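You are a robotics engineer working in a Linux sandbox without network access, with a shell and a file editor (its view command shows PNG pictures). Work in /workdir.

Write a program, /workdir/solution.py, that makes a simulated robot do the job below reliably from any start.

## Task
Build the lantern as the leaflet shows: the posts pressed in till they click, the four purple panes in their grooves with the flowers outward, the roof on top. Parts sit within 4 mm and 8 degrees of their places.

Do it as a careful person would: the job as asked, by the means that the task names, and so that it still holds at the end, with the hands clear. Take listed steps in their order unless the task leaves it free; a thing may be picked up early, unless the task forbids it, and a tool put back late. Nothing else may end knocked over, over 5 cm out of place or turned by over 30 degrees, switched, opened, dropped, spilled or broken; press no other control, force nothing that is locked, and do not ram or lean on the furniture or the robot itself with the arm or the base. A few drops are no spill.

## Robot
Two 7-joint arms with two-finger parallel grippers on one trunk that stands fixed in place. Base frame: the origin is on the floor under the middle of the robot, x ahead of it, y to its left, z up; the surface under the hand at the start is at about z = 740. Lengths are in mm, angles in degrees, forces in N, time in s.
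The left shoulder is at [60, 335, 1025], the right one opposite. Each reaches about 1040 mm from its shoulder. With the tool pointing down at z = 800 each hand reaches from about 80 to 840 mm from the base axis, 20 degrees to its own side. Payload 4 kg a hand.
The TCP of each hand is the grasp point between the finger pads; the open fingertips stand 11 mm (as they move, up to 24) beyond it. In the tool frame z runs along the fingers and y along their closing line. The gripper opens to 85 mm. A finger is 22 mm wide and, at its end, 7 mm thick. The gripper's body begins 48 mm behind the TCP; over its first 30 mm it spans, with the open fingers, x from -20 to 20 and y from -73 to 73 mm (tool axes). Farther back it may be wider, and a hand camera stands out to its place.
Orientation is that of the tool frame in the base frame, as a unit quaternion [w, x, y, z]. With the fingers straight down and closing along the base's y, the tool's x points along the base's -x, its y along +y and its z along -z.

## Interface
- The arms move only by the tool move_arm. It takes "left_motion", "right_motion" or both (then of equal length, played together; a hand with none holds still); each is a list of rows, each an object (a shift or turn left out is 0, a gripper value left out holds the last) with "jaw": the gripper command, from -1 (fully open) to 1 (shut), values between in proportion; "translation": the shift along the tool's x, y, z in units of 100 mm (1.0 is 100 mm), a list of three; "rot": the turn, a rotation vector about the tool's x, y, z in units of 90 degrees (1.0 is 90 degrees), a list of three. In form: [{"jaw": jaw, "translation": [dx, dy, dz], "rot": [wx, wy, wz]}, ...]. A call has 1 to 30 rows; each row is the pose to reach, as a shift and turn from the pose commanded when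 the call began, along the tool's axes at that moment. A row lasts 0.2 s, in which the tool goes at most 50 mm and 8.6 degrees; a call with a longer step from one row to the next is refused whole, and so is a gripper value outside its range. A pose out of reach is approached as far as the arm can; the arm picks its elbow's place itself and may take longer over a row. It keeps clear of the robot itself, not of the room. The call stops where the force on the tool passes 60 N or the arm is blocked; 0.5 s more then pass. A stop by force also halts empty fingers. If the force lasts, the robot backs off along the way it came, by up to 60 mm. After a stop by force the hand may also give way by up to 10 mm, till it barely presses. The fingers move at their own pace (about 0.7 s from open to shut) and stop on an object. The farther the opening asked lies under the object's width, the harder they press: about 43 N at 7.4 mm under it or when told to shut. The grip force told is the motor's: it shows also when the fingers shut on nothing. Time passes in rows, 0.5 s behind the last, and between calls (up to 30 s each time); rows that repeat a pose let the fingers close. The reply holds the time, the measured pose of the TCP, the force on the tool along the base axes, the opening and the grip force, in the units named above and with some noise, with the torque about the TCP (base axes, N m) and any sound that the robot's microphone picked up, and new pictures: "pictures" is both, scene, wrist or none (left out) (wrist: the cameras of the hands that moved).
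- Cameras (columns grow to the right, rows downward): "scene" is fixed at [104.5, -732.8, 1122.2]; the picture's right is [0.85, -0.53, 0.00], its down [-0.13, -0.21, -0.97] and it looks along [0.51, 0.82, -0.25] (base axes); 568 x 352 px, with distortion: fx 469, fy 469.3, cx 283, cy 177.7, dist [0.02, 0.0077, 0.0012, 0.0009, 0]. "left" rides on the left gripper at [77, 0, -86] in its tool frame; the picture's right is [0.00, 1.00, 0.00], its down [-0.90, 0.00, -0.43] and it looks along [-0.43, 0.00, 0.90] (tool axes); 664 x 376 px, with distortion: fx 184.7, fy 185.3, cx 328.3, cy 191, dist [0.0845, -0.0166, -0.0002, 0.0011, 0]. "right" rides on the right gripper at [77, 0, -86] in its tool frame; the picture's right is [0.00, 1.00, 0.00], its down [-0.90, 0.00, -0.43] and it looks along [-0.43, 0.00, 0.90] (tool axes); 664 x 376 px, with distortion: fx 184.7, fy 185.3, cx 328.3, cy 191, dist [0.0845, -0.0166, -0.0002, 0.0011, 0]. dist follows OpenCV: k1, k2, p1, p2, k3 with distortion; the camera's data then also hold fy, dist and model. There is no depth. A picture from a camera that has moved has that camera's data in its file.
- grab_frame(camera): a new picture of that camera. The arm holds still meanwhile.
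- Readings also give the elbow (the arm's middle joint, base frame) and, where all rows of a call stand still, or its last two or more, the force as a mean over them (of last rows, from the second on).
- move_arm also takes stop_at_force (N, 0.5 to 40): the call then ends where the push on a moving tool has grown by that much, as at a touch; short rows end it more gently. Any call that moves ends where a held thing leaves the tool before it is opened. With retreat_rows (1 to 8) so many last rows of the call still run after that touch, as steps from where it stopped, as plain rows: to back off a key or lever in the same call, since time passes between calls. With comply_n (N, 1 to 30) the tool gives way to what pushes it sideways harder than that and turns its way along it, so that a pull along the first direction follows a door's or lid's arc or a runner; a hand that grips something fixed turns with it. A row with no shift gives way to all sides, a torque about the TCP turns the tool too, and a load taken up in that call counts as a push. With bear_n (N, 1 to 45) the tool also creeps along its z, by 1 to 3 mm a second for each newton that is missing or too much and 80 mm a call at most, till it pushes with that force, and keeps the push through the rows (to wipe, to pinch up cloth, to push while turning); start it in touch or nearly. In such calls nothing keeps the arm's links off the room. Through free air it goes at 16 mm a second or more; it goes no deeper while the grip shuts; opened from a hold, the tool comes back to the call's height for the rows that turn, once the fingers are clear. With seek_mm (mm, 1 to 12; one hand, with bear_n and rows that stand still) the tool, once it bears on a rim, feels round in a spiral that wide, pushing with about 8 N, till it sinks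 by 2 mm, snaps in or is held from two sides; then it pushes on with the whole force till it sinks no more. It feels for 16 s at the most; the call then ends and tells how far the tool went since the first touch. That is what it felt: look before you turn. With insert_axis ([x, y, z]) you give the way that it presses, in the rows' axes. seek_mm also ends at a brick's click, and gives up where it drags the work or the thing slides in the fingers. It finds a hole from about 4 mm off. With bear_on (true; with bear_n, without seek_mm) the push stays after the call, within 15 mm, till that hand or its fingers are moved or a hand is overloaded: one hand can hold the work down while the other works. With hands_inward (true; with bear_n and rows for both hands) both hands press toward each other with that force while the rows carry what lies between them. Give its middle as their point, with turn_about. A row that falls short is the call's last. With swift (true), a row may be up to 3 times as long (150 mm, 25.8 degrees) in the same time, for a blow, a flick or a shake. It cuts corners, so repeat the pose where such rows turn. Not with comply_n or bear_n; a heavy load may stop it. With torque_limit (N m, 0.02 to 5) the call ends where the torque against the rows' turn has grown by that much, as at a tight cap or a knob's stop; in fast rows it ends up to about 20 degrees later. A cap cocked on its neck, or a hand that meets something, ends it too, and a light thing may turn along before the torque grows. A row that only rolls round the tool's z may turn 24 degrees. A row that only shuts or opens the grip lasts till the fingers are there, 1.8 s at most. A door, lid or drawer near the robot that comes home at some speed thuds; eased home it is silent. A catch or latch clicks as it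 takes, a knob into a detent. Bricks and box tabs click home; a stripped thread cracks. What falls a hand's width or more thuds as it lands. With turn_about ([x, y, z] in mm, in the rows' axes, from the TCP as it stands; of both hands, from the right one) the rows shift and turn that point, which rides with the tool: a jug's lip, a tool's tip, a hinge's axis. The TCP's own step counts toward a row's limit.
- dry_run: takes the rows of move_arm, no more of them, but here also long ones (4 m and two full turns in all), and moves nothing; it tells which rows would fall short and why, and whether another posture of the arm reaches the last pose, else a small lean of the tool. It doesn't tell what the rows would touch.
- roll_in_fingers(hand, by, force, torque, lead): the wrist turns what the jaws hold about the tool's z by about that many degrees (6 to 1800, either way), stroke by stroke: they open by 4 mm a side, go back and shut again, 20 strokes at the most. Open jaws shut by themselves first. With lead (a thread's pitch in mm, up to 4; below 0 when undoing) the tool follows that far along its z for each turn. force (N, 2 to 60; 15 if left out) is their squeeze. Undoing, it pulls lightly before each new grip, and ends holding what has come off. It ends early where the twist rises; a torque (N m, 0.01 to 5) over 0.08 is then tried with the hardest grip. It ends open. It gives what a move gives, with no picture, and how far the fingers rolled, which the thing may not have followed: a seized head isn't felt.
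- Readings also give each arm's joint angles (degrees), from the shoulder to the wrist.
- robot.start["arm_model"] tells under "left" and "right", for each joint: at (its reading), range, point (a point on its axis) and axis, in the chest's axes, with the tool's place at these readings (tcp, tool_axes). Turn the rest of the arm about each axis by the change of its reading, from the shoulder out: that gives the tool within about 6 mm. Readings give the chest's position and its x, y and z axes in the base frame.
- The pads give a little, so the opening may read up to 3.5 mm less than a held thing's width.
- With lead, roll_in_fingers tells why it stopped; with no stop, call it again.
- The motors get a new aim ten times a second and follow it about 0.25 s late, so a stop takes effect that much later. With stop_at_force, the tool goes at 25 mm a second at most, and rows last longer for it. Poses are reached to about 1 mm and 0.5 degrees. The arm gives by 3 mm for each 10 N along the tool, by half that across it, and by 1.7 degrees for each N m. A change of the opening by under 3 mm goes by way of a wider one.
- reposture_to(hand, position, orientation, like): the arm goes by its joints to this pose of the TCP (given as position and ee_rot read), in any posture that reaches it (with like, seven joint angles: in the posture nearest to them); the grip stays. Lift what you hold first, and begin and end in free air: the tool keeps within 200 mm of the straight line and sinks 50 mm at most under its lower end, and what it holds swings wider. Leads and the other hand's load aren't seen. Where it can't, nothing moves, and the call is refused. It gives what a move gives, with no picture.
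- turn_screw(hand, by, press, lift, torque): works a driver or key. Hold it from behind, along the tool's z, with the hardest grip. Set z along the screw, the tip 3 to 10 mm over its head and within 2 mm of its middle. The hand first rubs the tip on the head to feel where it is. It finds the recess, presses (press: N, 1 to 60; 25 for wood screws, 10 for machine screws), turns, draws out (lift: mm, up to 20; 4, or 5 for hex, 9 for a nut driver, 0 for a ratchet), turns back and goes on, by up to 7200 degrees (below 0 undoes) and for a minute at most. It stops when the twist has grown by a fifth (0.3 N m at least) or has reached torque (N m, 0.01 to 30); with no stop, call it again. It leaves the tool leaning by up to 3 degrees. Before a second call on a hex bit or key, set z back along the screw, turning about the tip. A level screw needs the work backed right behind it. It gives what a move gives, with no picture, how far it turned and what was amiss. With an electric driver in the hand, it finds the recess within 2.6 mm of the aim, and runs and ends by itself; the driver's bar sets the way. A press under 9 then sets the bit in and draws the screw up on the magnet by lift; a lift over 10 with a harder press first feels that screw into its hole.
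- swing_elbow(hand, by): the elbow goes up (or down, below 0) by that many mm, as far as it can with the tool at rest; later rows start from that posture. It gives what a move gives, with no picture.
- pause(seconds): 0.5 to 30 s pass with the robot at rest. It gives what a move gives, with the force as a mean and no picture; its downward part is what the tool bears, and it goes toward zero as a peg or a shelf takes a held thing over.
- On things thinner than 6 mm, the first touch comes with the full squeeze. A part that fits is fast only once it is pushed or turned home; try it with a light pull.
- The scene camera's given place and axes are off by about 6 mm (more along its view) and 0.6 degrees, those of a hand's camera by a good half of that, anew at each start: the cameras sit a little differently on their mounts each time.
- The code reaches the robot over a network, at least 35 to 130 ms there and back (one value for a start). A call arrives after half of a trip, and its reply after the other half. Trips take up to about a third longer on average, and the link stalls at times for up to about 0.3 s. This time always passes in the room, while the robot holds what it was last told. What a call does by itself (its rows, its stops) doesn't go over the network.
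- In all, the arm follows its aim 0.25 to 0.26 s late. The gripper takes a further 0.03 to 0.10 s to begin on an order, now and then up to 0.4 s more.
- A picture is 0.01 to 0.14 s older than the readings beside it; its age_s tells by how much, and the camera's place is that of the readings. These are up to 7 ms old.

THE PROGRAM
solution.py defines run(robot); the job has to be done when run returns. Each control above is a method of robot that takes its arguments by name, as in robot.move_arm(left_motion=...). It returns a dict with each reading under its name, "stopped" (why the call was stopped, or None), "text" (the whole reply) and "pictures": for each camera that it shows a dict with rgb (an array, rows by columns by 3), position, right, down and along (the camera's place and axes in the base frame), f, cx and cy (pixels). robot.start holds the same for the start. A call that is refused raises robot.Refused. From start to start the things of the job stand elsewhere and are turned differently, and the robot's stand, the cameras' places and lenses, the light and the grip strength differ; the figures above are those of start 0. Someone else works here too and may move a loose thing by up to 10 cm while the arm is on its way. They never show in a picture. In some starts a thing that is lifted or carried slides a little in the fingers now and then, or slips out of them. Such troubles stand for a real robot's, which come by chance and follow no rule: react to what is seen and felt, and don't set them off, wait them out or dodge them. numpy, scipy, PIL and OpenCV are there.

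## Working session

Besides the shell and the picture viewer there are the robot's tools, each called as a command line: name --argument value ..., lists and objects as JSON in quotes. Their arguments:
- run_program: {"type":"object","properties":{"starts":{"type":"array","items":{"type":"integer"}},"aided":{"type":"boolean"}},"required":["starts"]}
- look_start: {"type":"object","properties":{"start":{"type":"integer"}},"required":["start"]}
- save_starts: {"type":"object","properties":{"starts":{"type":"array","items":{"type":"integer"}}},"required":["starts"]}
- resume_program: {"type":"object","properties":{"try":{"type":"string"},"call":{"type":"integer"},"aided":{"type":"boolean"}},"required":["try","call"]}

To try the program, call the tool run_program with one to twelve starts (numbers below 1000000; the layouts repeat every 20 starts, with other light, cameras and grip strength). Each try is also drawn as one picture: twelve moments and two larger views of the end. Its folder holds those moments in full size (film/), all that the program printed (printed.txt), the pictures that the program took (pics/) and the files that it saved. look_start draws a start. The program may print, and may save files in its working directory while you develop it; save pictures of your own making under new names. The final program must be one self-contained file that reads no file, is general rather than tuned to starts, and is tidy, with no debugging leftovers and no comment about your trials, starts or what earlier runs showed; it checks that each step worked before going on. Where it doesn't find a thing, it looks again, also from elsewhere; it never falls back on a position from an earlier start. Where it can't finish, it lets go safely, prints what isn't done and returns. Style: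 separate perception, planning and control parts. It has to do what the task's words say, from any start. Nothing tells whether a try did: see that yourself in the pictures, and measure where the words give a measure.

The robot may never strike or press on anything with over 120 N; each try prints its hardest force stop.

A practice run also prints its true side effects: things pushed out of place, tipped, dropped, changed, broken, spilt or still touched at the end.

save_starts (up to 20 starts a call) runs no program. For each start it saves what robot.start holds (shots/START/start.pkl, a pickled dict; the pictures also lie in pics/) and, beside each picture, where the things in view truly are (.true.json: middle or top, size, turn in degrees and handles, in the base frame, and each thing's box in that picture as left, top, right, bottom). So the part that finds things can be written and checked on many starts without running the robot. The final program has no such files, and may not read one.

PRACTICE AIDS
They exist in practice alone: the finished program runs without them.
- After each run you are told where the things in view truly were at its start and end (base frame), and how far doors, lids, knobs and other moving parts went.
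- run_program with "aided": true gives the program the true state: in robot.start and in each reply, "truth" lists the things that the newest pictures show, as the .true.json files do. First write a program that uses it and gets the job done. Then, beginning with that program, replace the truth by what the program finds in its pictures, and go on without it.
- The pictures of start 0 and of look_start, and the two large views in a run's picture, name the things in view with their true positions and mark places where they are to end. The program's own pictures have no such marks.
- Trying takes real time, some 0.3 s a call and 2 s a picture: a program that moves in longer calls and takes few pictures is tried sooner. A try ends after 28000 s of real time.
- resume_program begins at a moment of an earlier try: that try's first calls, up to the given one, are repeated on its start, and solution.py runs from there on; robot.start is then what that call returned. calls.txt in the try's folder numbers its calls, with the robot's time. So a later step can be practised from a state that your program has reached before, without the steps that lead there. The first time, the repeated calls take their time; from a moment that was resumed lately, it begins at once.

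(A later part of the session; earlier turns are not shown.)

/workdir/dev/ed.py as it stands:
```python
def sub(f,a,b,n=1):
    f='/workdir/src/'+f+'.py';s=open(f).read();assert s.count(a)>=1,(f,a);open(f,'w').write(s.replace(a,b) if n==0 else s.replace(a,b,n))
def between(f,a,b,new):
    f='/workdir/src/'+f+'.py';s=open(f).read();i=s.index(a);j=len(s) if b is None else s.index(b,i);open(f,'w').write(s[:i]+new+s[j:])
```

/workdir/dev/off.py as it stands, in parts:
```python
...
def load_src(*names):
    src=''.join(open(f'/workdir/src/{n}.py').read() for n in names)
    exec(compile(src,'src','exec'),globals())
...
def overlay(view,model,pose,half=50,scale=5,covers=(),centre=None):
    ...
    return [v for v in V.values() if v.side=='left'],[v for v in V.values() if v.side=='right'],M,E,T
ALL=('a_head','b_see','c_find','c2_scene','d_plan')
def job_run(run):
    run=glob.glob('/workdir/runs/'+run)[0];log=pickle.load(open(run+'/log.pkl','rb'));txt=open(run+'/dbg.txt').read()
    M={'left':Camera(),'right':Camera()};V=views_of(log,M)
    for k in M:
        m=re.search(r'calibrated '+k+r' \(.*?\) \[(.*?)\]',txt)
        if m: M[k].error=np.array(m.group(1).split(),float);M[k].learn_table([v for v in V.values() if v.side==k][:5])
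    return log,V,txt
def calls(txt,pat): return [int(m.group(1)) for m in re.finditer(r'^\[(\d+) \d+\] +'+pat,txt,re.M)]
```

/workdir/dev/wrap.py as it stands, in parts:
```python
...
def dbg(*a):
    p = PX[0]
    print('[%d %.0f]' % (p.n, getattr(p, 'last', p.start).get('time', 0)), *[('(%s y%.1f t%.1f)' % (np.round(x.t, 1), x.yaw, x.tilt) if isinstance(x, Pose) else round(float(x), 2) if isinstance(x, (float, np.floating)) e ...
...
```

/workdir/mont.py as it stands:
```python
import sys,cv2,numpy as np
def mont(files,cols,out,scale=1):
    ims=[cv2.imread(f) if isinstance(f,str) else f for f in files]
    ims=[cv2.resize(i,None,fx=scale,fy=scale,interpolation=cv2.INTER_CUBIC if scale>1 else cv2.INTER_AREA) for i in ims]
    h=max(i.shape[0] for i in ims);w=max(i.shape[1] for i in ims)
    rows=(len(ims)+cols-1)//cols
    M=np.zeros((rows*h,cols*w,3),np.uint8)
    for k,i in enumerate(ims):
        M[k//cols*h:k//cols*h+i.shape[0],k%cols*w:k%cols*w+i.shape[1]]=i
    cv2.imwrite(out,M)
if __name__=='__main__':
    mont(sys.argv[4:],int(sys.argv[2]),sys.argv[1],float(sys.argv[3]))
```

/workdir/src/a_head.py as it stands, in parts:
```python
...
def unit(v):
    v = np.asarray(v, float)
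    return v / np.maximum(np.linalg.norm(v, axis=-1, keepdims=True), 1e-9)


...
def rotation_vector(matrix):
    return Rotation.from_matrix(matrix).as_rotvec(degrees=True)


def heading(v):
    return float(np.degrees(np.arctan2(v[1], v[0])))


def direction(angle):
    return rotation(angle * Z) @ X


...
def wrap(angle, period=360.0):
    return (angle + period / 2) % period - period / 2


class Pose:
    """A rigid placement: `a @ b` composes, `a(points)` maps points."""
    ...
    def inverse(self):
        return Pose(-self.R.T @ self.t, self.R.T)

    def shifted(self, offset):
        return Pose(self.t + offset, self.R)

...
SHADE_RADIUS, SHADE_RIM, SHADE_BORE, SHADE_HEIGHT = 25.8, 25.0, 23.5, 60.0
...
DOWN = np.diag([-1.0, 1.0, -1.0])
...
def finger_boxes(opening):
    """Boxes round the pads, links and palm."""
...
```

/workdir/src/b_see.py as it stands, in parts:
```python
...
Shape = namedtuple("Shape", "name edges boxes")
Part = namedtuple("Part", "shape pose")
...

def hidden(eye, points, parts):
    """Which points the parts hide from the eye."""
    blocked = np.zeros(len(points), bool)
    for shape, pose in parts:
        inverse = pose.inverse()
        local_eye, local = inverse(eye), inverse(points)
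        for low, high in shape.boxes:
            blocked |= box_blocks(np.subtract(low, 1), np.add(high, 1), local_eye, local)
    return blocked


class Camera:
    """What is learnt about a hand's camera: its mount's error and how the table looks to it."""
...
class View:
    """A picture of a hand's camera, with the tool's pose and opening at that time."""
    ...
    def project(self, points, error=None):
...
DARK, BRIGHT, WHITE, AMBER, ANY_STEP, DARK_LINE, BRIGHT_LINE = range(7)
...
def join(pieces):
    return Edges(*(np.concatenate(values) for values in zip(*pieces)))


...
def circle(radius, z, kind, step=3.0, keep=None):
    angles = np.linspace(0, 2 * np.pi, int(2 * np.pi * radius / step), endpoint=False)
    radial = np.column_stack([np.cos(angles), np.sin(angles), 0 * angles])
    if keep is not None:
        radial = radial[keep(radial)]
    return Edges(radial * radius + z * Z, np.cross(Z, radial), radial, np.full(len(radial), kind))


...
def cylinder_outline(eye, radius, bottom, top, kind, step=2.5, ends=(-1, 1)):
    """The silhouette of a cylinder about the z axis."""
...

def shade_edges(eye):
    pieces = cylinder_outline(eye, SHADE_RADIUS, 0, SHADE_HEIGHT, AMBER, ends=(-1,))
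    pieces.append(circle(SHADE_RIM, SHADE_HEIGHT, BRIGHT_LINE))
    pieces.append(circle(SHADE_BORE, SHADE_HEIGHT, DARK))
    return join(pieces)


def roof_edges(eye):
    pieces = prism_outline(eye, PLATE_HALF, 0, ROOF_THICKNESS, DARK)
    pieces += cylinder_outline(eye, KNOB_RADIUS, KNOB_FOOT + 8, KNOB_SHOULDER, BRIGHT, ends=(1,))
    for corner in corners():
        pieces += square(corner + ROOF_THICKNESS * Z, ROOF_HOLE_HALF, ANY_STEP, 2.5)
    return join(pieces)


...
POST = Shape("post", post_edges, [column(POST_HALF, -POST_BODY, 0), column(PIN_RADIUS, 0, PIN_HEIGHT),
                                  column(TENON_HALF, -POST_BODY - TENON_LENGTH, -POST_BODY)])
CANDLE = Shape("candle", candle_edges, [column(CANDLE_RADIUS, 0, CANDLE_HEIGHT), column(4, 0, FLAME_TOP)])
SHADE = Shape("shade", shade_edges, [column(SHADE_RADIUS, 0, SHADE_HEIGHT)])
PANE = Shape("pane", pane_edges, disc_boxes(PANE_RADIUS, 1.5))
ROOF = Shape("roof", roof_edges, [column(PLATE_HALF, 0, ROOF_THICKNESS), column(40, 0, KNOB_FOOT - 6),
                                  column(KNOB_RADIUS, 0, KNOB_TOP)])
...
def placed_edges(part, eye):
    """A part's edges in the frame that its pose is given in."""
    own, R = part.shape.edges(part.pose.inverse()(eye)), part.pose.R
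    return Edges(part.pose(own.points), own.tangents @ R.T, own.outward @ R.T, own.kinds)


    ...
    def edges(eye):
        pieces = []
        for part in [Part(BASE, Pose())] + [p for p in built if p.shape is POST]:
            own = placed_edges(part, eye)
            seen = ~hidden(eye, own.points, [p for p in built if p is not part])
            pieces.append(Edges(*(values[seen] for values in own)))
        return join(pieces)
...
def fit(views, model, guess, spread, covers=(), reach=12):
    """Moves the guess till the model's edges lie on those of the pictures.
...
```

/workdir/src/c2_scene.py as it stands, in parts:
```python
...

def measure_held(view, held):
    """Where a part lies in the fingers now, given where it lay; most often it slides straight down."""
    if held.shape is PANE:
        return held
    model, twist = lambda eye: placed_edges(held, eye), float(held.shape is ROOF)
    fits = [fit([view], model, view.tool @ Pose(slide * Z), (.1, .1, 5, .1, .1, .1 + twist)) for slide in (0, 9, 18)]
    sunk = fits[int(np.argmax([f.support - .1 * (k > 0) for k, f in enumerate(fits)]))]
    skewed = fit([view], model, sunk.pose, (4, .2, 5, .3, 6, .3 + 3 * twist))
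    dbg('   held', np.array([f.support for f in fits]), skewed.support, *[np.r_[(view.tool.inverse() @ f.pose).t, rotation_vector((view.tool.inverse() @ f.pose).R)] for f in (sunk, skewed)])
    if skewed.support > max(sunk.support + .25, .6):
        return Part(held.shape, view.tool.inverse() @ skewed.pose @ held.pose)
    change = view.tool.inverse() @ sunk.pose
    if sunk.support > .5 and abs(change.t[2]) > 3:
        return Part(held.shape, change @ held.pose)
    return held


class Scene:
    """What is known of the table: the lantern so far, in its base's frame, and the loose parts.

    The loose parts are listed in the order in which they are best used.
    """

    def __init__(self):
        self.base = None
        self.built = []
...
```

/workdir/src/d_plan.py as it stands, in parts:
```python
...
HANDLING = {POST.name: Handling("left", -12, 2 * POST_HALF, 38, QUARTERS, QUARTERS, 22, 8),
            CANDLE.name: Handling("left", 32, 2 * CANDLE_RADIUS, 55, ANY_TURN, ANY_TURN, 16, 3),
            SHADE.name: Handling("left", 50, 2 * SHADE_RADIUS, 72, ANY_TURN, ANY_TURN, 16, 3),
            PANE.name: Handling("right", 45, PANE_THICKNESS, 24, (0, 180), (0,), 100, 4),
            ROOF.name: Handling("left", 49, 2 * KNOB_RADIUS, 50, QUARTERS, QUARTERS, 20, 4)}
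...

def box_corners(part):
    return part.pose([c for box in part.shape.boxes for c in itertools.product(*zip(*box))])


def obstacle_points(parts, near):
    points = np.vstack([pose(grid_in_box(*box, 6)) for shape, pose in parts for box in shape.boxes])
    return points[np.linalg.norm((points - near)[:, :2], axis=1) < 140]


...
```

```bash
cd /workdir; cat > dev/t20.py <<'E'
import off
from off import *
load_src(*ALL)
from off import *
off.dbg=lambda*a:None
log,V,txt=job_run('015_start63')
ims=[]
for i in (124,126):
    v=V[i]
    t=[t for t in v.truth if 'shade' in t['name']]
    print(t, v.tool.t, v.tool.inverse()(t[0]['centre']) if t else None)
    for z in (50,55):
        pose=v.tool@Pose((0,0,z),DOWN)
        ims.append(overlay(v,shade_edges,pose,half=90,scale=4)[...,::-1])
    for z in np.arange(47,60,1.):
        pose=v.tool@Pose((0,0,z),DOWN)
        f=fit([v],shade_edges,pose,np.full(6,.01),reach=0)
        print(z,round(f.support,2),len(f.probes[0].points),end='; ')
    print()
mont(ims,2,'/workdir/v/a.png',1)
E
cd dev; timeout 100 python3 t20.py
```

```text
[{'name': 'amber shade', 'centre': [513.0, 76.0, 942.0], 'size': [53.0, 52.0, 60.0], 'yaw': 123.0, 'tilt': 0, 'foot_top_z': [912.0, 972.0]}] [513.1  76.2 968.1] [ 0.3431797  -0.10499962 26.09849043]
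47.0 0.4 115; 48.0 0.43 122; 49.0 0.42 127; 50.0 0.37 135; 51.0 0.42 145; 52.0 0.51 150; 53.0 0.61 157; 54.0 0.54 158; 55.0 0.47 162; 56.0 0.55 165; 57.0 0.54 167; 58.0 0.41 169; 59.0 0.46 171; 
[{'name': 'amber shade', 'centre': [514.0, 76.0, 799.0], 'size': [53.0, 52.0, 60.0], 'yaw': 124.0, 'tilt': 0, 'foot_top_z': [769.0, 829.0]}] [514.3  75.7 824.8] [ 0.11337784  0.41896629 25.79983746]
47.0 0.38 114; 48.0 0.37 121; 49.0 0.38 125; 50.0 0.39 132; 51.0 0.42 144; 52.0 0.5 149; 53.0 0.64 154; 54.0 0.62 157; 55.0 0.59 158; 56.0 0.64 165; 57.0 0.56 165; 58.0 0.46 167; 59.0 0.51 170; 
```

View /workdir/v/a.png

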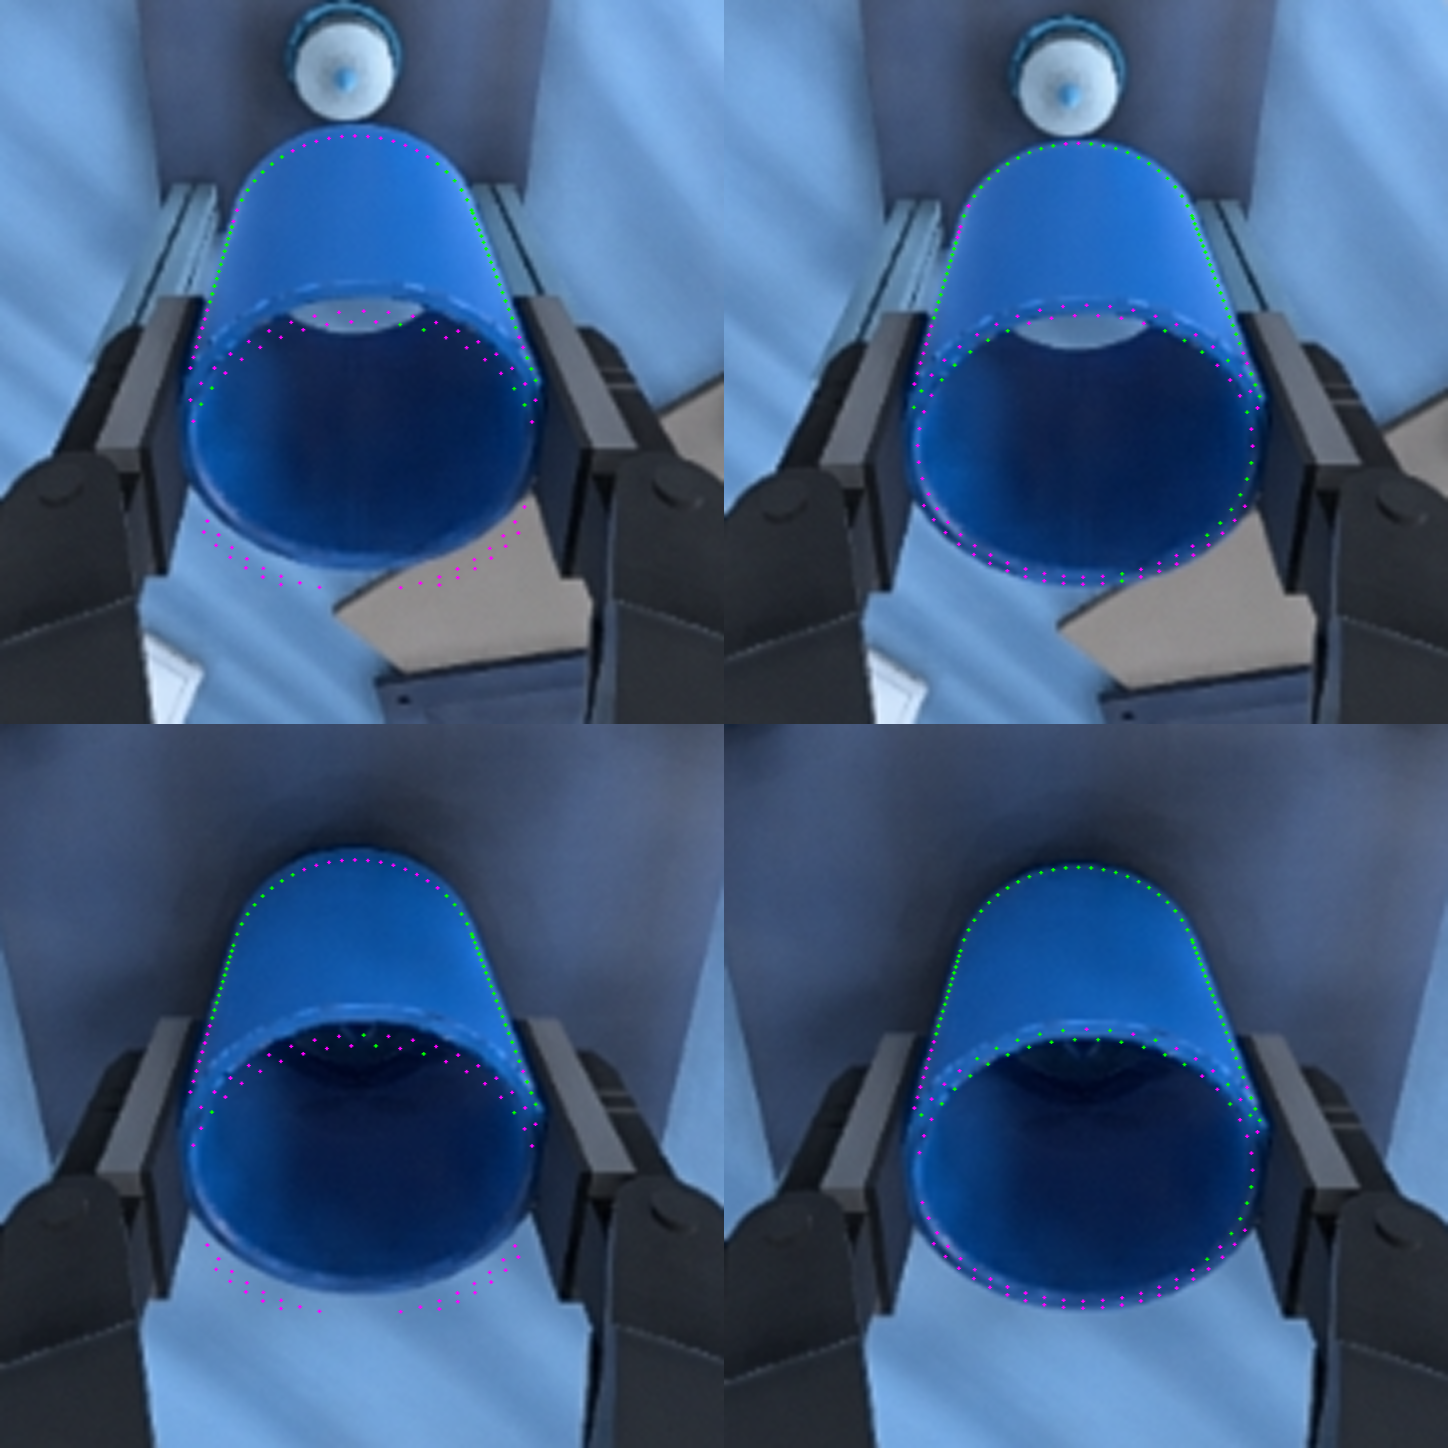

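```bash
cd /workdir; cat > dev/t21.py <<'E'
import off
from off import *
load_src(*ALL)
from off import *
off.dbg=lambda*a:None
import glob
S={'grooved post':(POST,18,-63),'battery candle':(CANDLE,37,20),'amber shade':(SHADE,52,30),'lantern roof':(ROOF,25,23)}
D=[]
for run in sorted(glob.glob('/workdir/runs/01[145]_*')):
    name=run.split('/')[-1]
    try: log,V,txt=job_run(name)
    except Exception as e: print(name,e);continue
    idx=sorted(set(calls(txt,'held')))
    if name.startswith('011'): idx=[i for i,v in V.items() if log[i][2][v.side+'_gripper_force']>10 and v.fingers and log[i][2][v.side+'_width']>10]
    seen=set()
    for i in idx:
        v=V[i];w=log[i][2][v.side+'_width']
        c=[(v.tool.inverse()(t['centre']),t) for t in v.truth if t['name'] in S and abs(S[t['name']][1]-w)<3]
        c=[q for q in c if np.linalg.norm(q[0][:2])<12 and abs(q[0][2])<80]
        if not c: continue
        p,t=c[0];shape,_,mid=S[t['name']]
        v.truth=None;v.rgb=v.rgb.astype(np.uint8)
        tool_yaw=v.tool.yaw
        D.append((name,i,shape.name,p+np.array([0,0,mid]),t['tilt'],wrap(t['yaw']-tool_yaw,90),dict(rgb=v.rgb,focal=v.focal,centre=v.centre,distortion=v.distortion,t=v.tool.t,R=v.tool.R,w=w,err=v.camera.error,tone=v.camera.table_tone)))
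pickle.dump(D,open('/workdir/dev/held.pkl','wb'))
for s in ('post','candle','shade','roof'):
    P_=np.array([d[3] for d in D if d[2]==s]);print(s,len(P_),np.median(P_,0),P_.std(0), np.round(np.sort(P_[:,2])[-14:],1))
E
cd dev; timeout 550 python3 t21.py; ls -la held.pkl
```

```text
post 282 [  0.48489897   0.05968851 -11.40028177] [0.69618869 0.32628682 1.23569664] [-8.8 -8.8 -8.7 -8.6 -8.5 -8.2 -8.2 -7.8 -7.6 -7.3 -6.7 -6.4 -3.2 -2.5]
candle 72 [ 0.73638277  0.06060577 32.29906581] [0.78243771 0.31078275 0.95244824] [33.  33.2 33.4 33.4 33.4 33.4 33.4 33.5 33.9 33.9 34.1 34.4 34.5 35. ]
shade 84 [-2.17335050e-01 -3.58748314e-02  5.05021077e+01] [0.66231686 0.30313403 3.58633245] [56.5 56.6 56.7 56.7 56.8 56.9 56.9 57.  61.  61.7 62.  62.2 62.3 62.3]
roof 100 [ 0.37911823 -0.06885839 50.14972604] [0.98451671 0.3311093  2.10031464] [53.5 53.7 53.8 53.8 53.8 53.8 53.9 53.9 54.  54.  54.3 54.9 57.4 57.9]
-rw-r--r-- 1 agent agent 403224243 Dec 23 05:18 held.pkl
```

```bash
cd /workdir; cat > dev/heldset.py <<'E'
import off
from off import *
load_src(*ALL)
from off import *
off.dbg=lambda*a:None
np.set_printoptions(precision=1,suppress=True,linewidth=200)
SH={s.name:s for s in (POST,CANDLE,SHADE,ROOF)}
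def mk(d):
    v=View.__new__(View);v.rgb=d['rgb'].astype(np.float32);v.focal=d['focal'];v.centre=d['centre'];v.distortion=d['distortion']
    v.tool=Pose(d['t'],d['R']);v.camera=Camera();v.camera.error=d['err'];v.camera.table_tone=d['tone']
    v.fingers=Part(Shape('fingers',None,finger_boxes(d['w'])),v.tool);return v
D=pickle.load(open('/workdir/dev/held.pkl','rb'))
def cases(name):
    for run,i,s,p,tilt,yaw,d in D:
        if s==name: yield run,i,mk(d),Part(SH[s],Pose((0,0,HANDLING[s].grip),DOWN)),p,tilt,yaw
E
cat > dev/t22.py <<'E'
from heldset import *
for name in sys.argv[1:]:
    R=[]
    for k,(run,i,v,held,p,tilt,yaw) in enumerate(cases(name)):
        if name=='post' and k%3 and p[2]<-9: continue
        model,twist=lambda eye: placed_edges(held,eye),float(name=='roof')
        fits=[fit([v],model,v.tool@Pose(s*Z),(.1,.1,5,.1,.1,.1+twist)) for s in (0,9,18)]
        sunk=fits[int(np.argmax([f.support-.1*(k>0) for k,f in enumerate(fits)]))]
        sk=fit([v],model,sunk.pose,(4,.2,5,.3,6,.3+3*twist))
        e=[(v.tool.inverse()@f.pose@held.pose).t-p for f in (sunk,sk)]
        R.append(np.r_[p-held.pose.t,tilt,e[0][[0,2]],sunk.support*10,e[1][[0,2]],sk.support*10])
        if abs(R[-1][2])>3.5 or abs(e[0][2])>2.2 or abs(R[-1][0])>2.2: print(run,i,R[-1])
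    R=np.array(R);print(name,'mean',R.mean(0),'\n  std',R.std(0))
E
cd dev; timeout 280 python3 t22.py post candle > /tmp/o1 & cd /workdir/dev; timeout 280 python3 t22.py shade roof > /tmp/o2; wait; cat /tmp/o1 /tmp/o2
```

```text
011_start46 74 [ 1.5  0.4  1.1  0.  -1.5  2.2  8.9 -0.5  1.1  9.4]
011_start48 53 [ 0.5  0.2  0.9  0.  -0.5  2.7  9.1 -1.5  0.8  9.8]
011_start48 70 [ 0.8 -0.   0.6  0.  -0.8  2.2  9.4 -1.8 -0.8 10. ]
011_start50 64 [ 0.8 -0.4  0.6  0.  -0.8  3.4  7.7 -0.7  0.1  7.1]
011_start52 31 [ 0.7  0.6  2.4  0.  -0.7 -4.5  7.2  0.3 -6.3  7.2]
011_start57 68 [ 0.7 -0.2  0.7  0.  -0.7  2.4  8.9 -0.8  5.1  8.8]
014_start45 30 [ 0.2  0.2  4.2  0.  -0.2  0.3  8.2 -0.8  1.5  8.2]
014_start53 48 [ 0.6  0.1  4.7  0.  -0.6  0.6  9.2 -2.6  1.6  9.5]
014_start53 50 [ 1.   0.3  4.4  0.  -1.   1.3  9.4 -1.2  1.1  9.7]
014_start55 59 [ 1.6  0.1  0.4  0.  -1.6  3.2  9.1 -1.2  1.4  9.2]
014_start55 76 [ 1.3 -0.   0.5  0.  -1.3  2.9  8.4 -4.4 -0.1  8.1]
014_start59 45 [ 0.5  0.2  0.4  0.  -0.5  3.2  9.   0.3  2.   9.1]
014_start60 32 [ 1.   0.1 -0.8  0.  -1.   2.3  9.1 -2.6  0.7  8.7]
014_start61 66 [ 1.4  0.3 -1.4  0.  -1.4  4.9  8.4 -1.   4.   8.7]
014_start63 68 [ 2.7 -0.1  0.3  0.  -2.7 -2.8  6.7 -2.1 -4.4  6.7]
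014_start63 85 [-0.3  0.3  2.4  0.   0.3 -2.6  8.6 -1.5 -2.7  8.2]
014_start64 86 [ 1.4 -0.3 -0.6  0.  -1.4  4.   8.5  0.3  3.7  8.1]
014_start65 60 [ 0.   0.2 -1.2  0.  -0.   2.7  7.7 -0.2  4.1  7.5]
015_start62 48 [ 0.3  0.2 -0.3  0.  -0.3  2.4  9.1 -0.4 -0.3  9.2]
015_start62 61 [-0.  -0.1  3.5  0.   0.   2.   9.2  2.2  0.8  8.8]
015_start62 74 [ 1.  -0.4 -0.5  1.  -1.   3.4  6.7  0.3  4.4  6.5]
015_start62 91 [ 0.2  0.   0.1  0.  -0.2  2.6  8.7  1.8  2.1  8.5]
015_start63 84 [-0.5  0.4  8.8  1.   0.5 -4.6  7.6  0.3 -5.1  7.6]
015_start63 86 [-0.3  0.   9.5  1.   0.3 -4.9  8.  -0.2 -5.1  8. ]
015_start68 54 [ 1.1  0.1  0.7  0.  -1.1  4.6  9.  -0.3  2.   9.3]
015_start68 94 [ 0.4  0.5  0.6  0.  -0.4  2.5  9.4 -0.6 -0.3  9.9]
015_start74 33 [ 0.1  0.4  3.8  0.  -0.1 -0.7  9.8  0.2 -0.3  9.9]
015_start74 46 [ 1.9  0.3  5.6  1.  -1.9 -3.8  8.2 -3.8  1.3  8.7]
015_start74 48 [ 1.1  0.4  5.3  1.  -1.1  2.7  8.7 -2.3  0.6  9.1]
015_start76 74 [ 0.7  0.   3.   0.  -0.7  4.9  8.7  1.7  6.3  8.2]
015_start76 76 [ 1.1 -0.4  3.3  0.  -1.   2.8  8.5 -2.5  0.7  9.3]
015_start77 40 [-0.  -0.1  3.8  0.   0.  -1.7  9.5 -0.6 -2.3  8.9]
post mean [ 0.5  0.1  1.2  0.1 -0.5  0.7  8.8 -0.8  0.2  8.8] 
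  std [0.6 0.3 1.7 0.3 0.6 1.8 0.7 1.2 2.  0.7]
011_start46 89 [ 1.9 -0.  -0.7  0.  -1.9  2.9  5.6 -0.  -2.1  6.9]
011_start46 90 [ 1.1 -0.3 -0.8  0.  -1.1  2.3  6.5  0.4 -0.2  8.3]
011_start48 95 [ 0.7 -0.1 -0.5  0.  -0.7  3.5  7.3  0.8 -0.1  7.1]
011_start48 97 [ 1.1 -0.2 -0.   1.  -1.1  2.6  7.3  0.3 -0.3  9.2]
011_start53 93 [ 0.8 -0.5 -1.4  0.  -0.8  2.8  6.5 -0.5  2.2  6.7]
011_start53 94 [ 1.5 -0.1 -1.4  0.  -1.5  2.3  7.3 -0.3 -0.1  8.9]
011_start57 99 [ 0.7 -0.5  0.5  1.  -0.7  2.4  6.7  0.6 -0.7  7.6]
011_start57 100 [ 0.9  0.4  0.1  0.  -0.8  2.5  7.   0.5 -0.6  9.7]
014_start45 91 [ 0.9 -0.1 -0.2  1.  -0.9  2.8  7.2  1.  -2.5  6.8]
014_start61 95 [ 1.2 -0.4  0.7  0.  -1.2  2.3  6.5 -0.6  1.4  6.7]
014_start65 86 [ 0.9 -0.2 -0.1  1.  -0.9  2.6  7.1 -0.9  3.6  7.5]
014_start66 85 [ 0.8 -0.  -0.8  1.  -0.8  3.   6.4  1.1 -1.6  6.2]
015_start62 102 [ 1.5 -0.3  0.3  0.  -1.4  3.4  5.5 -0.2  2.1  6.4]
015_start62 104 [ 0.5  0.   0.7  0.  -0.5  2.5  7.3  1.9 -1.7  8.8]
015_start69 86 [ 2.8  0.   0.   1.  -2.8  4.8  4.2 -0.1 -1.   6.1]
015_start69 88 [ 2.8 -0.6 -0.4  0.  -2.8  4.5  5.5  0.4 -1.1  9. ]
015_start70 96 [ 1.   0.3  0.7  0.  -1.   2.8  7.9  1.  -2.9  7.4]
015_start70 98 [ 0.7 -0.2  0.3  0.  -0.6  2.3  8.6  0.6 -0.1  9.7]
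015_start71 96 [ 1.1 -0.   0.6  0.  -1.1  2.5  6.8 -0.6  1.5  6.6]
015_start72 92 [ 2.2  0.1 -0.4  0.  -2.2  2.4  4.3 -1.4  1.   5.5]
015_start72 94 [ 1.5  0.  -1.2  0.  -1.4  2.6  5.1  0.1 -0.6  7.7]
015_start74 92 [ 1.3 -0.5  1.4  0.  -1.3  2.7  7.8  0.3 -1.1  8.6]
015_start74 94 [ 2.2  0.3  0.9  0.  -2.1  2.9  7.8 -0.6 -0.3  9.6]
015_start76 89 [ 1.2  0.3  0.3  0.  -1.1  2.3  7.5  0.4 -0.5  9.5]
015_start77 96 [ 1.2  0.4  0.8  0.  -1.1  2.5  7.7  0.2 -0.7  9.8]
candle mean [ 0.7  0.   0.3  0.7 -0.7  1.4  7.2  0.3 -0.7  8. ] 
  std [0.8 0.3 1.  1.3 0.8 1.4 1.1 0.7 1.3 1.2]
011_start50 107 [ 0.6 -0.   6.6  0.  -0.7  1.4  7.6 -1.1  1.6  7.7]
011_start51 109 [-0.4 -0.5  0.8  0.   0.3 -3.3  5.8  4.1 -6.3  6.4]
011_start53 108 [-0.1 -0.3  0.9  0.   0.1 -2.3  6.2  3.2 -4.4  6.7]
011_start54 98 [-0.4  0.1  0.7  0.   0.4 -3.5  5.2  1.9 -3.8  6.9]
014_start53 108 [-0.5 -0.1  0.1  0.   0.4 -2.6  5.7 -0.7 -2.3  6.4]
014_start58 102 [-0.5  0.   1.2  0.   0.4 -2.9  5.8  3.5 -5.3  6.4]
014_start59 97 [ 0.7 -0.1  1.5  0.  -0.7 -2.8  6.  -0.5 -4.   4.8]
014_start60 107 [-0.2 -0.2  0.6  1.   0.1 -3.1  7.1  4.  -6.3  7.5]
014_start61 111 [ 0.2 -0.4  0.5  0.  -0.3 -2.3  4.5  2.5 -4.5  4.9]
014_start63 112 [-1.3 -0.2 11.   1.   1.2 -3.6  3.9  2.5 -5.4  6. ]
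014_start63 114 [-0.7 -0.3 11.7  1.   0.7 -1.   5.3 -1.1 -4.   6.8]
014_start65 102 [-0.7 -0.5 -0.1  0.   0.6 -2.4  6.5  4.4 -5.3  6.9]
015_start60 99 [-0.3 -0.   0.1  0.   0.2 -2.8  6.4 -0.8 -3.3  6.5]
015_start60 101 [-1.1  0.7  0.8  0.   1.  -3.3  5.8  4.1 -5.8  7.2]
015_start62 119 [ 0.4  0.3  1.2  0.  -0.4 -2.4  5.3  8.4 -8.2  5.9]
015_start63 124 [ 0.3 -0.1  6.1  0.  -0.4 -2.8  6.2  3.7 -6.   7. ]
015_start63 126 [ 0.1  0.4  5.8  0.  -0.2  0.6  6.8  3.9 -5.4  8.3]
015_start63 129 [-0.4 -0.1  6.   0.   0.4 -2.6  6.3  4.7 -6.   7. ]
015_start63 131 [-0.3 -0.2  6.7  0.   0.2 -0.2  7.1  4.2 -6.2  8. ]
015_start63 136 [-0.2  0.3  6.5  0.   0.2 -3.1  6.   5.3 -6.9  6.7]
015_start63 138 [-0.3  0.1  6.7  0.   0.2 -0.3  7.1  4.1 -6.1  7.7]
015_start63 144 [ 0.2  0.4  6.1  0.  -0.2 -2.7  6.2  4.1 -6.4  7.8]
015_start63 146 [ 0.4  0.2  6.5  0.  -0.5 -0.1  6.8  3.6 -6.   8.5]
015_start63 151 [-0.4  0.2 12.3  0.   0.3 -3.6  5.2  4.5 -7.4  7.1]
015_start63 153 [-0.5  0.3 12.2  0.   0.4 -3.5  5.6 -0.9  0.7  7.7]
015_start63 157 [ 0.3 -0.2 12.   0.  -0.4 -3.6  5.   3.5 -7.2  5.8]
015_start63 159 [ 0.1 -0.3 12.3  0.  -0.2 -3.7  5.8  4.  -7.1  7.5]
015_start67 104 [-0.9 -0.3  6.9  1.   0.9 -0.2  5.3 -1.9  1.5  7.2]
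015_start67 106 [-0.8  0.3  6.9  1.   0.8 -3.   5.8  4.6 -5.8  7.8]
015_start67 113 [-1.   0.2  7.   1.   1.  -0.2  5.4 -1.8  1.5  7.1]
015_start67 115 [-0.6  0.3  6.8  1.   0.6 -3.   5.6  4.4 -5.7  7.6]
015_start68 120 [-0.7  0.2  0.2  0.   0.7 -3.5  5.7  4.9 -7.   5.7]
015_start69 100 [-0.8 -0.3  0.7  0.   0.7 -3.   4.4 -0.7 -2.7  5.4]
015_start69 102 [-0.6 -0.3  1.   0.   0.5 -3.3  4.3  0.6 -3.6  5.1]
015_start70 110 [-0.1  0.3 -0.2  0.   0.1 -3.3  6.1  4.  -6.8  7.2]
015_start71 114 [-0.3 -0.3 -0.1  0.   0.2 -3.2  5.8  3.3 -5.8  6.3]
015_start71 116 [-0.7 -0.5 -0.1  1.   0.6 -3.1  6.1  3.5 -5.2  6.2]
015_start72 106 [-0.1 -0.2  0.4  0.   0.  -2.7  5.4 -0.2 -3.1  6.3]
shade mean [-0.1  0.   2.1  0.2  0.  -1.1  6.1  1.9 -3.6  6.9] 
  std [0.7 0.3 3.6 0.4 0.7 1.7 1.  2.7 3.1 0.9]
011_start56 184 [-1.9  0.4  5.   1.   1.8 -4.   2.5 -1.  -0.9  5.4]
011_start56 186 [-1.9  0.2  4.3  1.   1.8 -0.7  2.7 -0.7 -0.5  9.8]
015_start62 192 [-0.1  0.1  4.9  0.   0.4  0.   8.6  0.6  0.   8.2]
015_start62 194 [ 0.4  0.6  5.   0.  -0.2 -0.2  7.6  0.  -0.2  7.8]
015_start63 236 [-0.4 -0.6  4.2  0.  -0.  -1.1  6.2 -0.5 -1.   7.7]
015_start63 238 [-0.5 -0.3  4.9  0.   0.1 -1.7  9.1 -0.3 -1.7  9.6]
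015_start63 244 [-0.2 -0.2  4.1  0.  -0.2 -0.9  7.  -0.6 -0.9  8. ]
015_start63 246 [-0.4  0.3  4.   0.  -0.1 -0.8  9.5 -0.4 -0.8  9.7]
015_start63 251 [-0.9 -0.1  4.4  0.   0.5 -1.4  7.7  0.1 -1.3  7.9]
015_start63 253 [-0.4 -0.1  4.7  1.   0.  -1.6  9.1 -0.3 -1.5  9.8]
015_start63 257 [-0.5 -0.3  4.8  0.   0.1 -1.8  7.4 -0.2 -1.7  7.8]
015_start63 259 [-0.1 -0.2  4.8  0.  -0.3 -1.7  9.5 -0.6 -1.7  9.8]
015_start63 266 [-0.1 -0.3  4.   0.  -0.3 -0.9  6.  -0.8 -0.9  7.9]
015_start63 268 [-0.2  0.2  4.8  0.  -0.2 -1.6  9.1 -0.6 -1.7  9.8]
015_start63 273 [-0.2  0.7  8.4  0.  -0.3 -1.2  8.1 -0.7 -1.2  8.3]
015_start63 275 [-0.3 -0.2  8.9  0.  -0.2 -1.6  9.1 -0.5 -1.6  9.7]
015_start72 187 [-1.5  0.3  3.7  0.   1.4 -1.2  3.1 -1.   0.   6.9]
015_start72 189 [-1.7 -0.1  4.5  0.   1.6 -1.   4.6 -0.8 -0.8  9.4]
015_start76 192 [-3.5  0.2  4.8  2.   3.5  3.2  2.1 -0.1 -0.1  5.4]
015_start76 194 [-3.2  0.   5.3  2.   3.1 -3.5  3.7  0.  -1.2  9. ]
015_start77 262 [ 1.3 -0.1  3.6  0.  -1.1 -1.4  7.4 -0.3 -1.6  9.5]
015_start77 282 [ 1.  -0.2  5.9  0.  -1.  -1.   2.1  0.2 -1.3  9.5]
roof mean [ 0.2 -0.1  2.   0.1 -0.2 -1.   7.1 -0.3 -1.   8.3] 
  std [1.  0.3 2.1 0.4 0.8 0.7 2.  0.4 0.4 1.4]
```

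```bash
cd /workdir; cat > dev/t23.py <<'E'
from heldset import *
C=list(cases('shade'));ims=[]
for run,i,v,held,p,tilt,yaw in C[1::14]:
    pose=v.tool@Pose(p,DOWN)
    c=np.rint(v.project(pose([0,0,45])))
    im=cv2.getRectSubPix(v.rgb.astype(np.uint8),(131,141),tuple(c));im=cv2.resize(im,None,fx=4,fy=4,interpolation=cv2.INTER_CUBIC)
    for r in (23.5,25.8):
        for q in v.project(pose(circle(r,60,0,8).points)):
            q=(q-c+(65,70)+.5)*4-.5;cv2.circle(im,tuple(int(x) for x in np.rint(q*8)),8,(0,255,255),-1,cv2.LINE_AA,3)
    ims.append(im)
mont(ims,3,'/workdir/v/a.png',1)
E
cd dev; timeout 100 python3 t23.py
```

```text
(no output)
```

View /workdir/v/a.png

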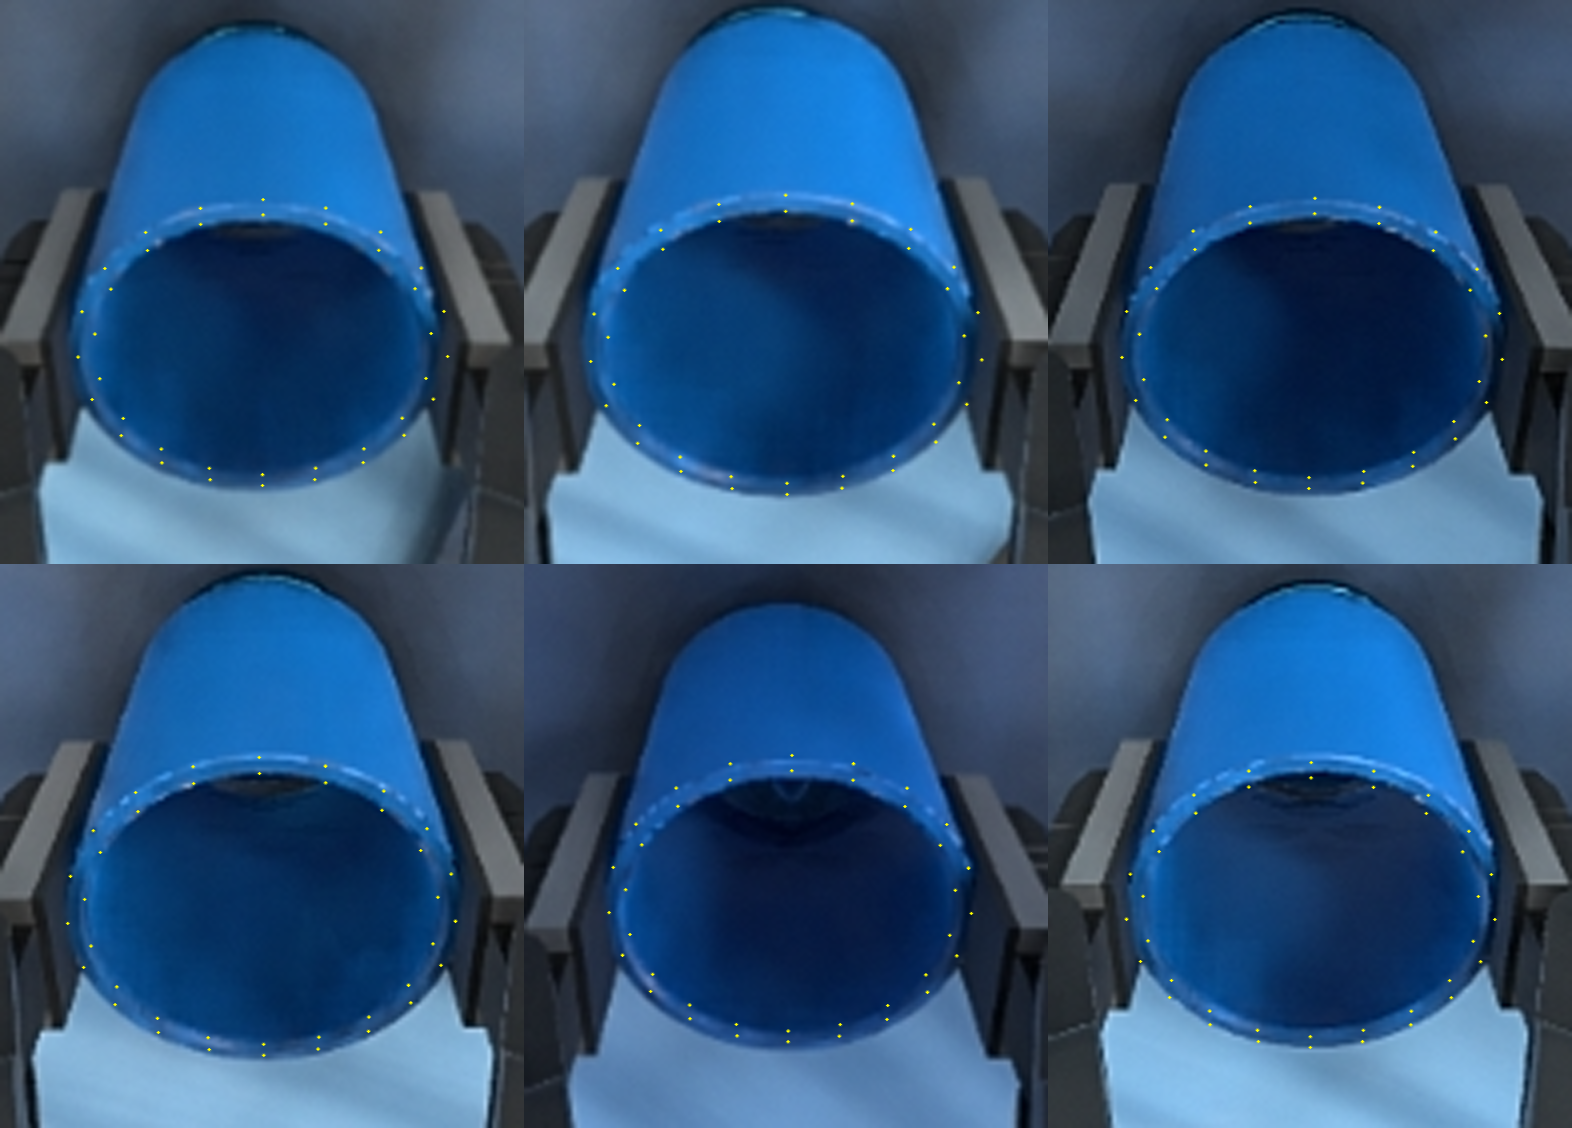

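```bash
cd /workdir; cat > dev/t24.py <<'E'
from heldset import *
C=list(cases('shade'))
def variant(bore,rad,kind):
    def e(eye):
        pieces=cylinder_outline(eye,SHADE_RADIUS,0,SHADE_HEIGHT,AMBER,ends=(-1,))
        pieces.append(circle(rad,SHADE_HEIGHT,kind,2.0,lambda r:r@eye<0))
        pieces.append(circle(bore,SHADE_HEIGHT,DARK,2.0,lambda r:r@unit(eye*(1,1,0))>.4))
        return join(pieces)
    return e
for args in eval(sys.argv[1]):
    R=[]
    for run,i,v,held,p,tilt,yaw in C[::2]:
        held=Part(Shape('shade',variant(*args),None),held.pose)
        model=lambda eye: placed_edges(held,eye)
        fits=[fit([v],model,v.tool@Pose(s*Z),(.1,.1,5,.1,.1,.1)) for s in (0,9,18)]
        sunk=fits[int(np.argmax([f.support-.1*(k>0) for k,f in enumerate(fits)]))]
        sk=fit([v],model,sunk.pose,(2,.2,3,.3,3,.3))
        e=[(v.tool.inverse()@f.pose@held.pose).t-p for f in (sunk,sk)]
        R.append(np.r_[e[0][[0,2]],sunk.support*10,e[1][[0,2]],sk.support*10])
    R=np.array(R);print(args,'mean',R.mean(0),'std',R.std(0),'min',R.min(0),'max',R.max(0))
E
cd dev; timeout 280 python3 t24.py "[(23.5,25.8,ANY_STEP),(23.2,25.8,DARK)]" > /tmp/o1 & cd /workdir/dev; timeout 280 python3 t24.py "[(23.2,26,ANY_STEP),(23.5,25.8,AMBER)]" > /tmp/o2; wait; cat /tmp/o1 /tmp/o2
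```

```text
(23.5, 25.8, 4) mean [-0.  -0.4  6.8 -1.3  0.1  8.5] std [0.6 1.5 1.1 0.6 0.9 0.5] min [-1.5 -6.   3.5 -2.4 -0.9  7.1] max [1.3 2.5 9.  0.6 3.8 9.5]
(23.2, 25.8, 0) mean [-0.  -0.2  6.4 -1.3  0.5  8.1] std [0.6 1.3 1.  0.8 1.6 0.4] min [-1.6 -2.2  4.7 -2.6 -2.4  7.3] max [1.3 3.1 8.5 1.8 4.2 9. ]
(23.2, 26, 4) mean [ 0.  -0.2  6.6 -1.3  0.2  8.4] std [0.6 1.6 1.1 0.6 0.8 0.5] min [-1.6 -5.8  3.8 -2.5 -0.7  7.4] max [1.3 3.2 8.9 0.6 3.4 9.4]
(23.5, 25.8, 3) mean [-0.  -0.3  6.8 -1.3  0.3  8.4] std [0.6 1.2 1.1 0.6 1.2 0.5] min [-1.5 -1.7  4.7 -2.6 -1.   7.3] max [1.3 2.3 8.8 0.7 4.2 9.4]
```

```bash
cd /workdir/dev; timeout 280 python3 t24.py "[(22.8,26.6,ANY_STEP),(23.5,26.6,ANY_STEP)]" > /tmp/o1 & cd /workdir/dev; timeout 280 python3 t24.py "[(22.5,27.2,ANY_STEP),(23.0,27.2,ANY_STEP)]" > /tmp/o2; wait; cat /tmp/o1 /tmp/o2
```

```text
(22.8, 26.6, 4) mean [ 0.   0.6  6.4 -1.6  0.8  8.3] std [0.6 1.7 0.9 0.6 0.9 0.5] min [-1.6 -5.2  4.3 -2.7 -0.2  7.2] max [1.3 3.7 9.  0.4 4.1 9.3]
(23.5, 26.6, 4) mean [ 0.   0.1  6.6 -1.5  0.8  8.7] std [0.6 1.4 1.2 0.6 0.5 0.5] min [-1.5 -5.1  4.5 -2.6  0.1  7.3] max [1.3 3.1 8.8 0.6 2.8 9.5]
(22.5, 27.2, 4) mean [ 0.   1.3  6.2 -1.8  1.4  8.3] std [0.6 1.8 0.9 0.6 0.9 0.5] min [-1.6 -4.5  4.4 -2.9  0.4  7.3] max [1.3 4.6 8.2 0.3 4.7 9.3]
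(23.0, 27.2, 4) mean [ 0.   1.   6.6 -1.7  1.4  8.5] std [0.6 1.6 0.9 0.6 0.6 0.6] min [-1.6 -4.5  4.9 -2.8  0.8  7.2] max [1.3 3.9 8.5 0.4 4.2 9.5]
```

```bash
cd /workdir/dev; python3 - <<'E'
from ed import *
between('b_see','def shade_edges','def roof_edges','''def shade_edges(eye):
    """From afar the rim is one bright line; held in the fingers, it shows its two edges."""
    pieces = cylinder_outline(eye, SHADE_RADIUS, 0, SHADE_HEIGHT, AMBER, ends=(-1,))
    if np.linalg.norm(eye - SHADE_HEIGHT * Z) > 130:
        return join(pieces + [circle(SHADE_RIM, SHADE_HEIGHT, BRIGHT_LINE), circle(SHADE_BORE, SHADE_HEIGHT, DARK)])
    near = direction(heading(eye))
    return join(pieces + [circle(SHADE_RADIUS + .4, SHADE_HEIGHT, ANY_STEP, 2.0, lambda radial: radial @ near < 0),
                          circle(SHADE_BORE, SHADE_HEIGHT, DARK, 2.0, lambda radial: radial @ near > .4)])


''')
between('c2_scene','def measure_held','class Scene','''def measure_held(view, held):
    """Where a part lies in the fingers now, given where it lay.

    Most often it slides straight down, and the roof also twists on its round knob.
    Other small changes are taken for errors of the measurement.
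    """
    if held.shape is PANE:
        return held
    model, twist = lambda eye: placed_edges(held, eye), 3.0 * (held.shape is ROOF)
    fits = [fit([view], model, view.tool @ Pose(slide * Z), (.1, .1, 5, .1, .1, .1 + twist)) for slide in (0, 9, 18)]
    sunk = fits[int(np.argmax([f.support - .1 * (k > 0) for k, f in enumerate(fits)]))]
    skewed = fit([view], model, sunk.pose, (2.5, .2, 3, .3, 3, .3 + twist))
    seen = Part(held.shape, view.tool.inverse() @ skewed.pose @ held.pose)
    change = box_corners(seen) - box_corners(held)
    dbg('   held', np.array([f.support for f in fits]), skewed.support, held.pose.t, seen.pose.t, rotation_vector(seen.pose.R @ held.pose.R.T))
    if skewed.support < .5:
        return held
    if held.shape is ROOF or (skewed.support > sunk.support + .25 and np.abs(change[:, 0]).max() > 4):
        return seen
    slide = change[:, 2].mean()
    return Part(held.shape, held.pose.shifted(slide * Z)) if abs(slide) > 2.5 else held


''')
between('d_plan','def box_corners','def obstacle_points','')
sub('b_see','''def hidden(eye, points, parts):''','''def box_corners(part):
    return part.pose([c for box in part.shape.boxes for c in itertools.product(*zip(*box))])


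def hidden(eye, points, parts):''')
E
cat > t25.py <<'E'
from heldset import *
for name in sys.argv[1:]:
    R=[]
    for k,(run,i,v,held,p,tilt,yaw) in enumerate(cases(name)):
        if name=='post' and k%3 and p[2]<-9: continue
        h=measure_held(v,held)
        R.append(np.r_[p-held.pose.t,h.pose.t-p,rotation_vector(h.pose.R@held.pose.R.T),yaw])
        if abs(R[-1][5])>3 or abs(R[-1][3])>2.2 or abs(R[-1][7])>1.5: print(run,i,R[-1])
    R=np.array(R);print(name,'mean',R.mean(0),'\n  std',R.std(0))
    if name=='roof': print(np.sort(wrap(R[:,8]+R[:,9],90)))
E
timeout 400 python3 t25.py post candle > /tmp/o1 & cd /workdir/dev; timeout 400 python3 t25.py shade roof > /tmp/o2; wait; cat /tmp/o1 /tmp/o2
```

```text
011_start52 31 [ 0.7  0.6  2.4 -0.7 -0.6 -5.7  0.   0.   0.  -0.1]
011_start57 68 [ 0.7 -0.2  0.7 -0.7  0.2  3.7  0.   0.   0.  -0. ]
014_start61 66 [ 1.4  0.3 -1.4 -1.4 -0.3  4.4  0.   0.   0.   0.4]
014_start63 68 [ 2.7 -0.1  0.3 -2.7  0.1 -3.5  0.   0.   0.   0.1]
014_start64 86 [ 1.4 -0.3 -0.6 -1.4  0.3  3.7  0.   0.   0.  -0.3]
015_start62 74 [ 1.  -0.4 -0.5 -1.   0.4  3.6  0.   0.   0.   0.1]
015_start63 84 [-0.5  0.4  8.8  0.5 -0.4 -4.7  0.   0.   0.  -0.1]
015_start63 86 [-0.3  0.   9.5  0.3 -0.  -4.9  0.   0.   0.  -0.1]
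015_start68 54 [ 1.1  0.1  0.7 -1.1 -0.1  3.5  0.   0.   0.  -0.1]
015_start76 74 [ 0.7  0.   3.  -0.7 -0.   5.5  0.   0.   0.  -0.1]
015_start77 38 [ 0.  -0.3  3.4 -0.   0.3 -3.4  0.   0.   0.  -0.4]
015_start77 40 [-0.  -0.1  3.8  0.   0.1 -3.8  0.   0.   0.   0.1]
post mean [ 0.5  0.1  1.2 -0.5 -0.1 -0.1  0.   0.   0.  -0. ] 
  std [0.6 0.3 1.7 0.6 0.3 1.8 0.  0.  0.  0.4]
014_start58 88 [  1.    0.1  -0.2  -1.   -0.1   3.2   0.    0.    0.  -32.1]
015_start69 86 [ 2.8  0.   0.  -2.8 -0.  -0.   0.   0.   0.  43.2]
015_start69 88 [ 2.8 -0.6 -0.4 -2.8  0.6  0.4  0.   0.   0.  43.7]
015_start72 92 [ 2.2  0.1 -0.4 -2.2 -0.1  0.4  0.   0.   0.  17.2]
candle mean [ 0.7  0.   0.3 -0.7 -0.  -0.2  0.   0.   0.  -0.2] 
  std [ 0.8  0.3  1.   0.8  0.3  1.1  0.   0.   0.  23.3]
011_start56 104 [ 1.1  0.3 -0.5 -1.1 -0.3  3.3  0.   0.   0.  26.8]
015_start77 114 [ 0.8 -0.2  0.3 -0.8  0.2  3.   0.   0.   0.  -6.1]
shade mean [-0.1  0.   2.1  0.1 -0.  -0.2  0.   0.   0.  -3.2] 
  std [ 0.7  0.3  3.6  0.7  0.3  0.8  0.   0.   0.  23.3]
roof mean [ 0.2 -0.1  2.  -0.2  0.1 -0.9 -0.1  0.  -1.5  1.6] 
  std [1.  0.3 2.1 0.4 0.4 0.5 0.2 0.3 2.5 2.7]
[-0.6 -0.5 -0.4 -0.4 -0.4 -0.4 -0.4 -0.4 -0.3 -0.3 -0.3 -0.3 -0.3 -0.3 -0.2 -0.2 -0.2 -0.2 -0.2 -0.2 -0.2 -0.2 -0.2 -0.2 -0.1 -0.1 -0.1 -0.1 -0.1 -0.1 -0.1 -0.1 -0.1 -0.1 -0.1 -0.  -0.  -0.   0.
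  0.   0.   0.1  0.1  0.1  0.1  0.1  0.1  0.1  0.2  0.2  0.2  0.2  0.2  0.2  0.2  0.2  0.2  0.2  0.2  0.3  0.3  0.3  0.3  0.3  0.3  0.3  0.3  0.3  0.4  0.4  0.4  0.4  0.4  0.4  0.4  0.4  0.4  0.4
  0.4  0.4  0.4  0.4  0.4  0.5  0.5  0.5  0.5  0.5  0.5  0.5  0.6  0.6  0.6  0.6  0.6  0.6  0.7  0.8  0.8  0.8]
```

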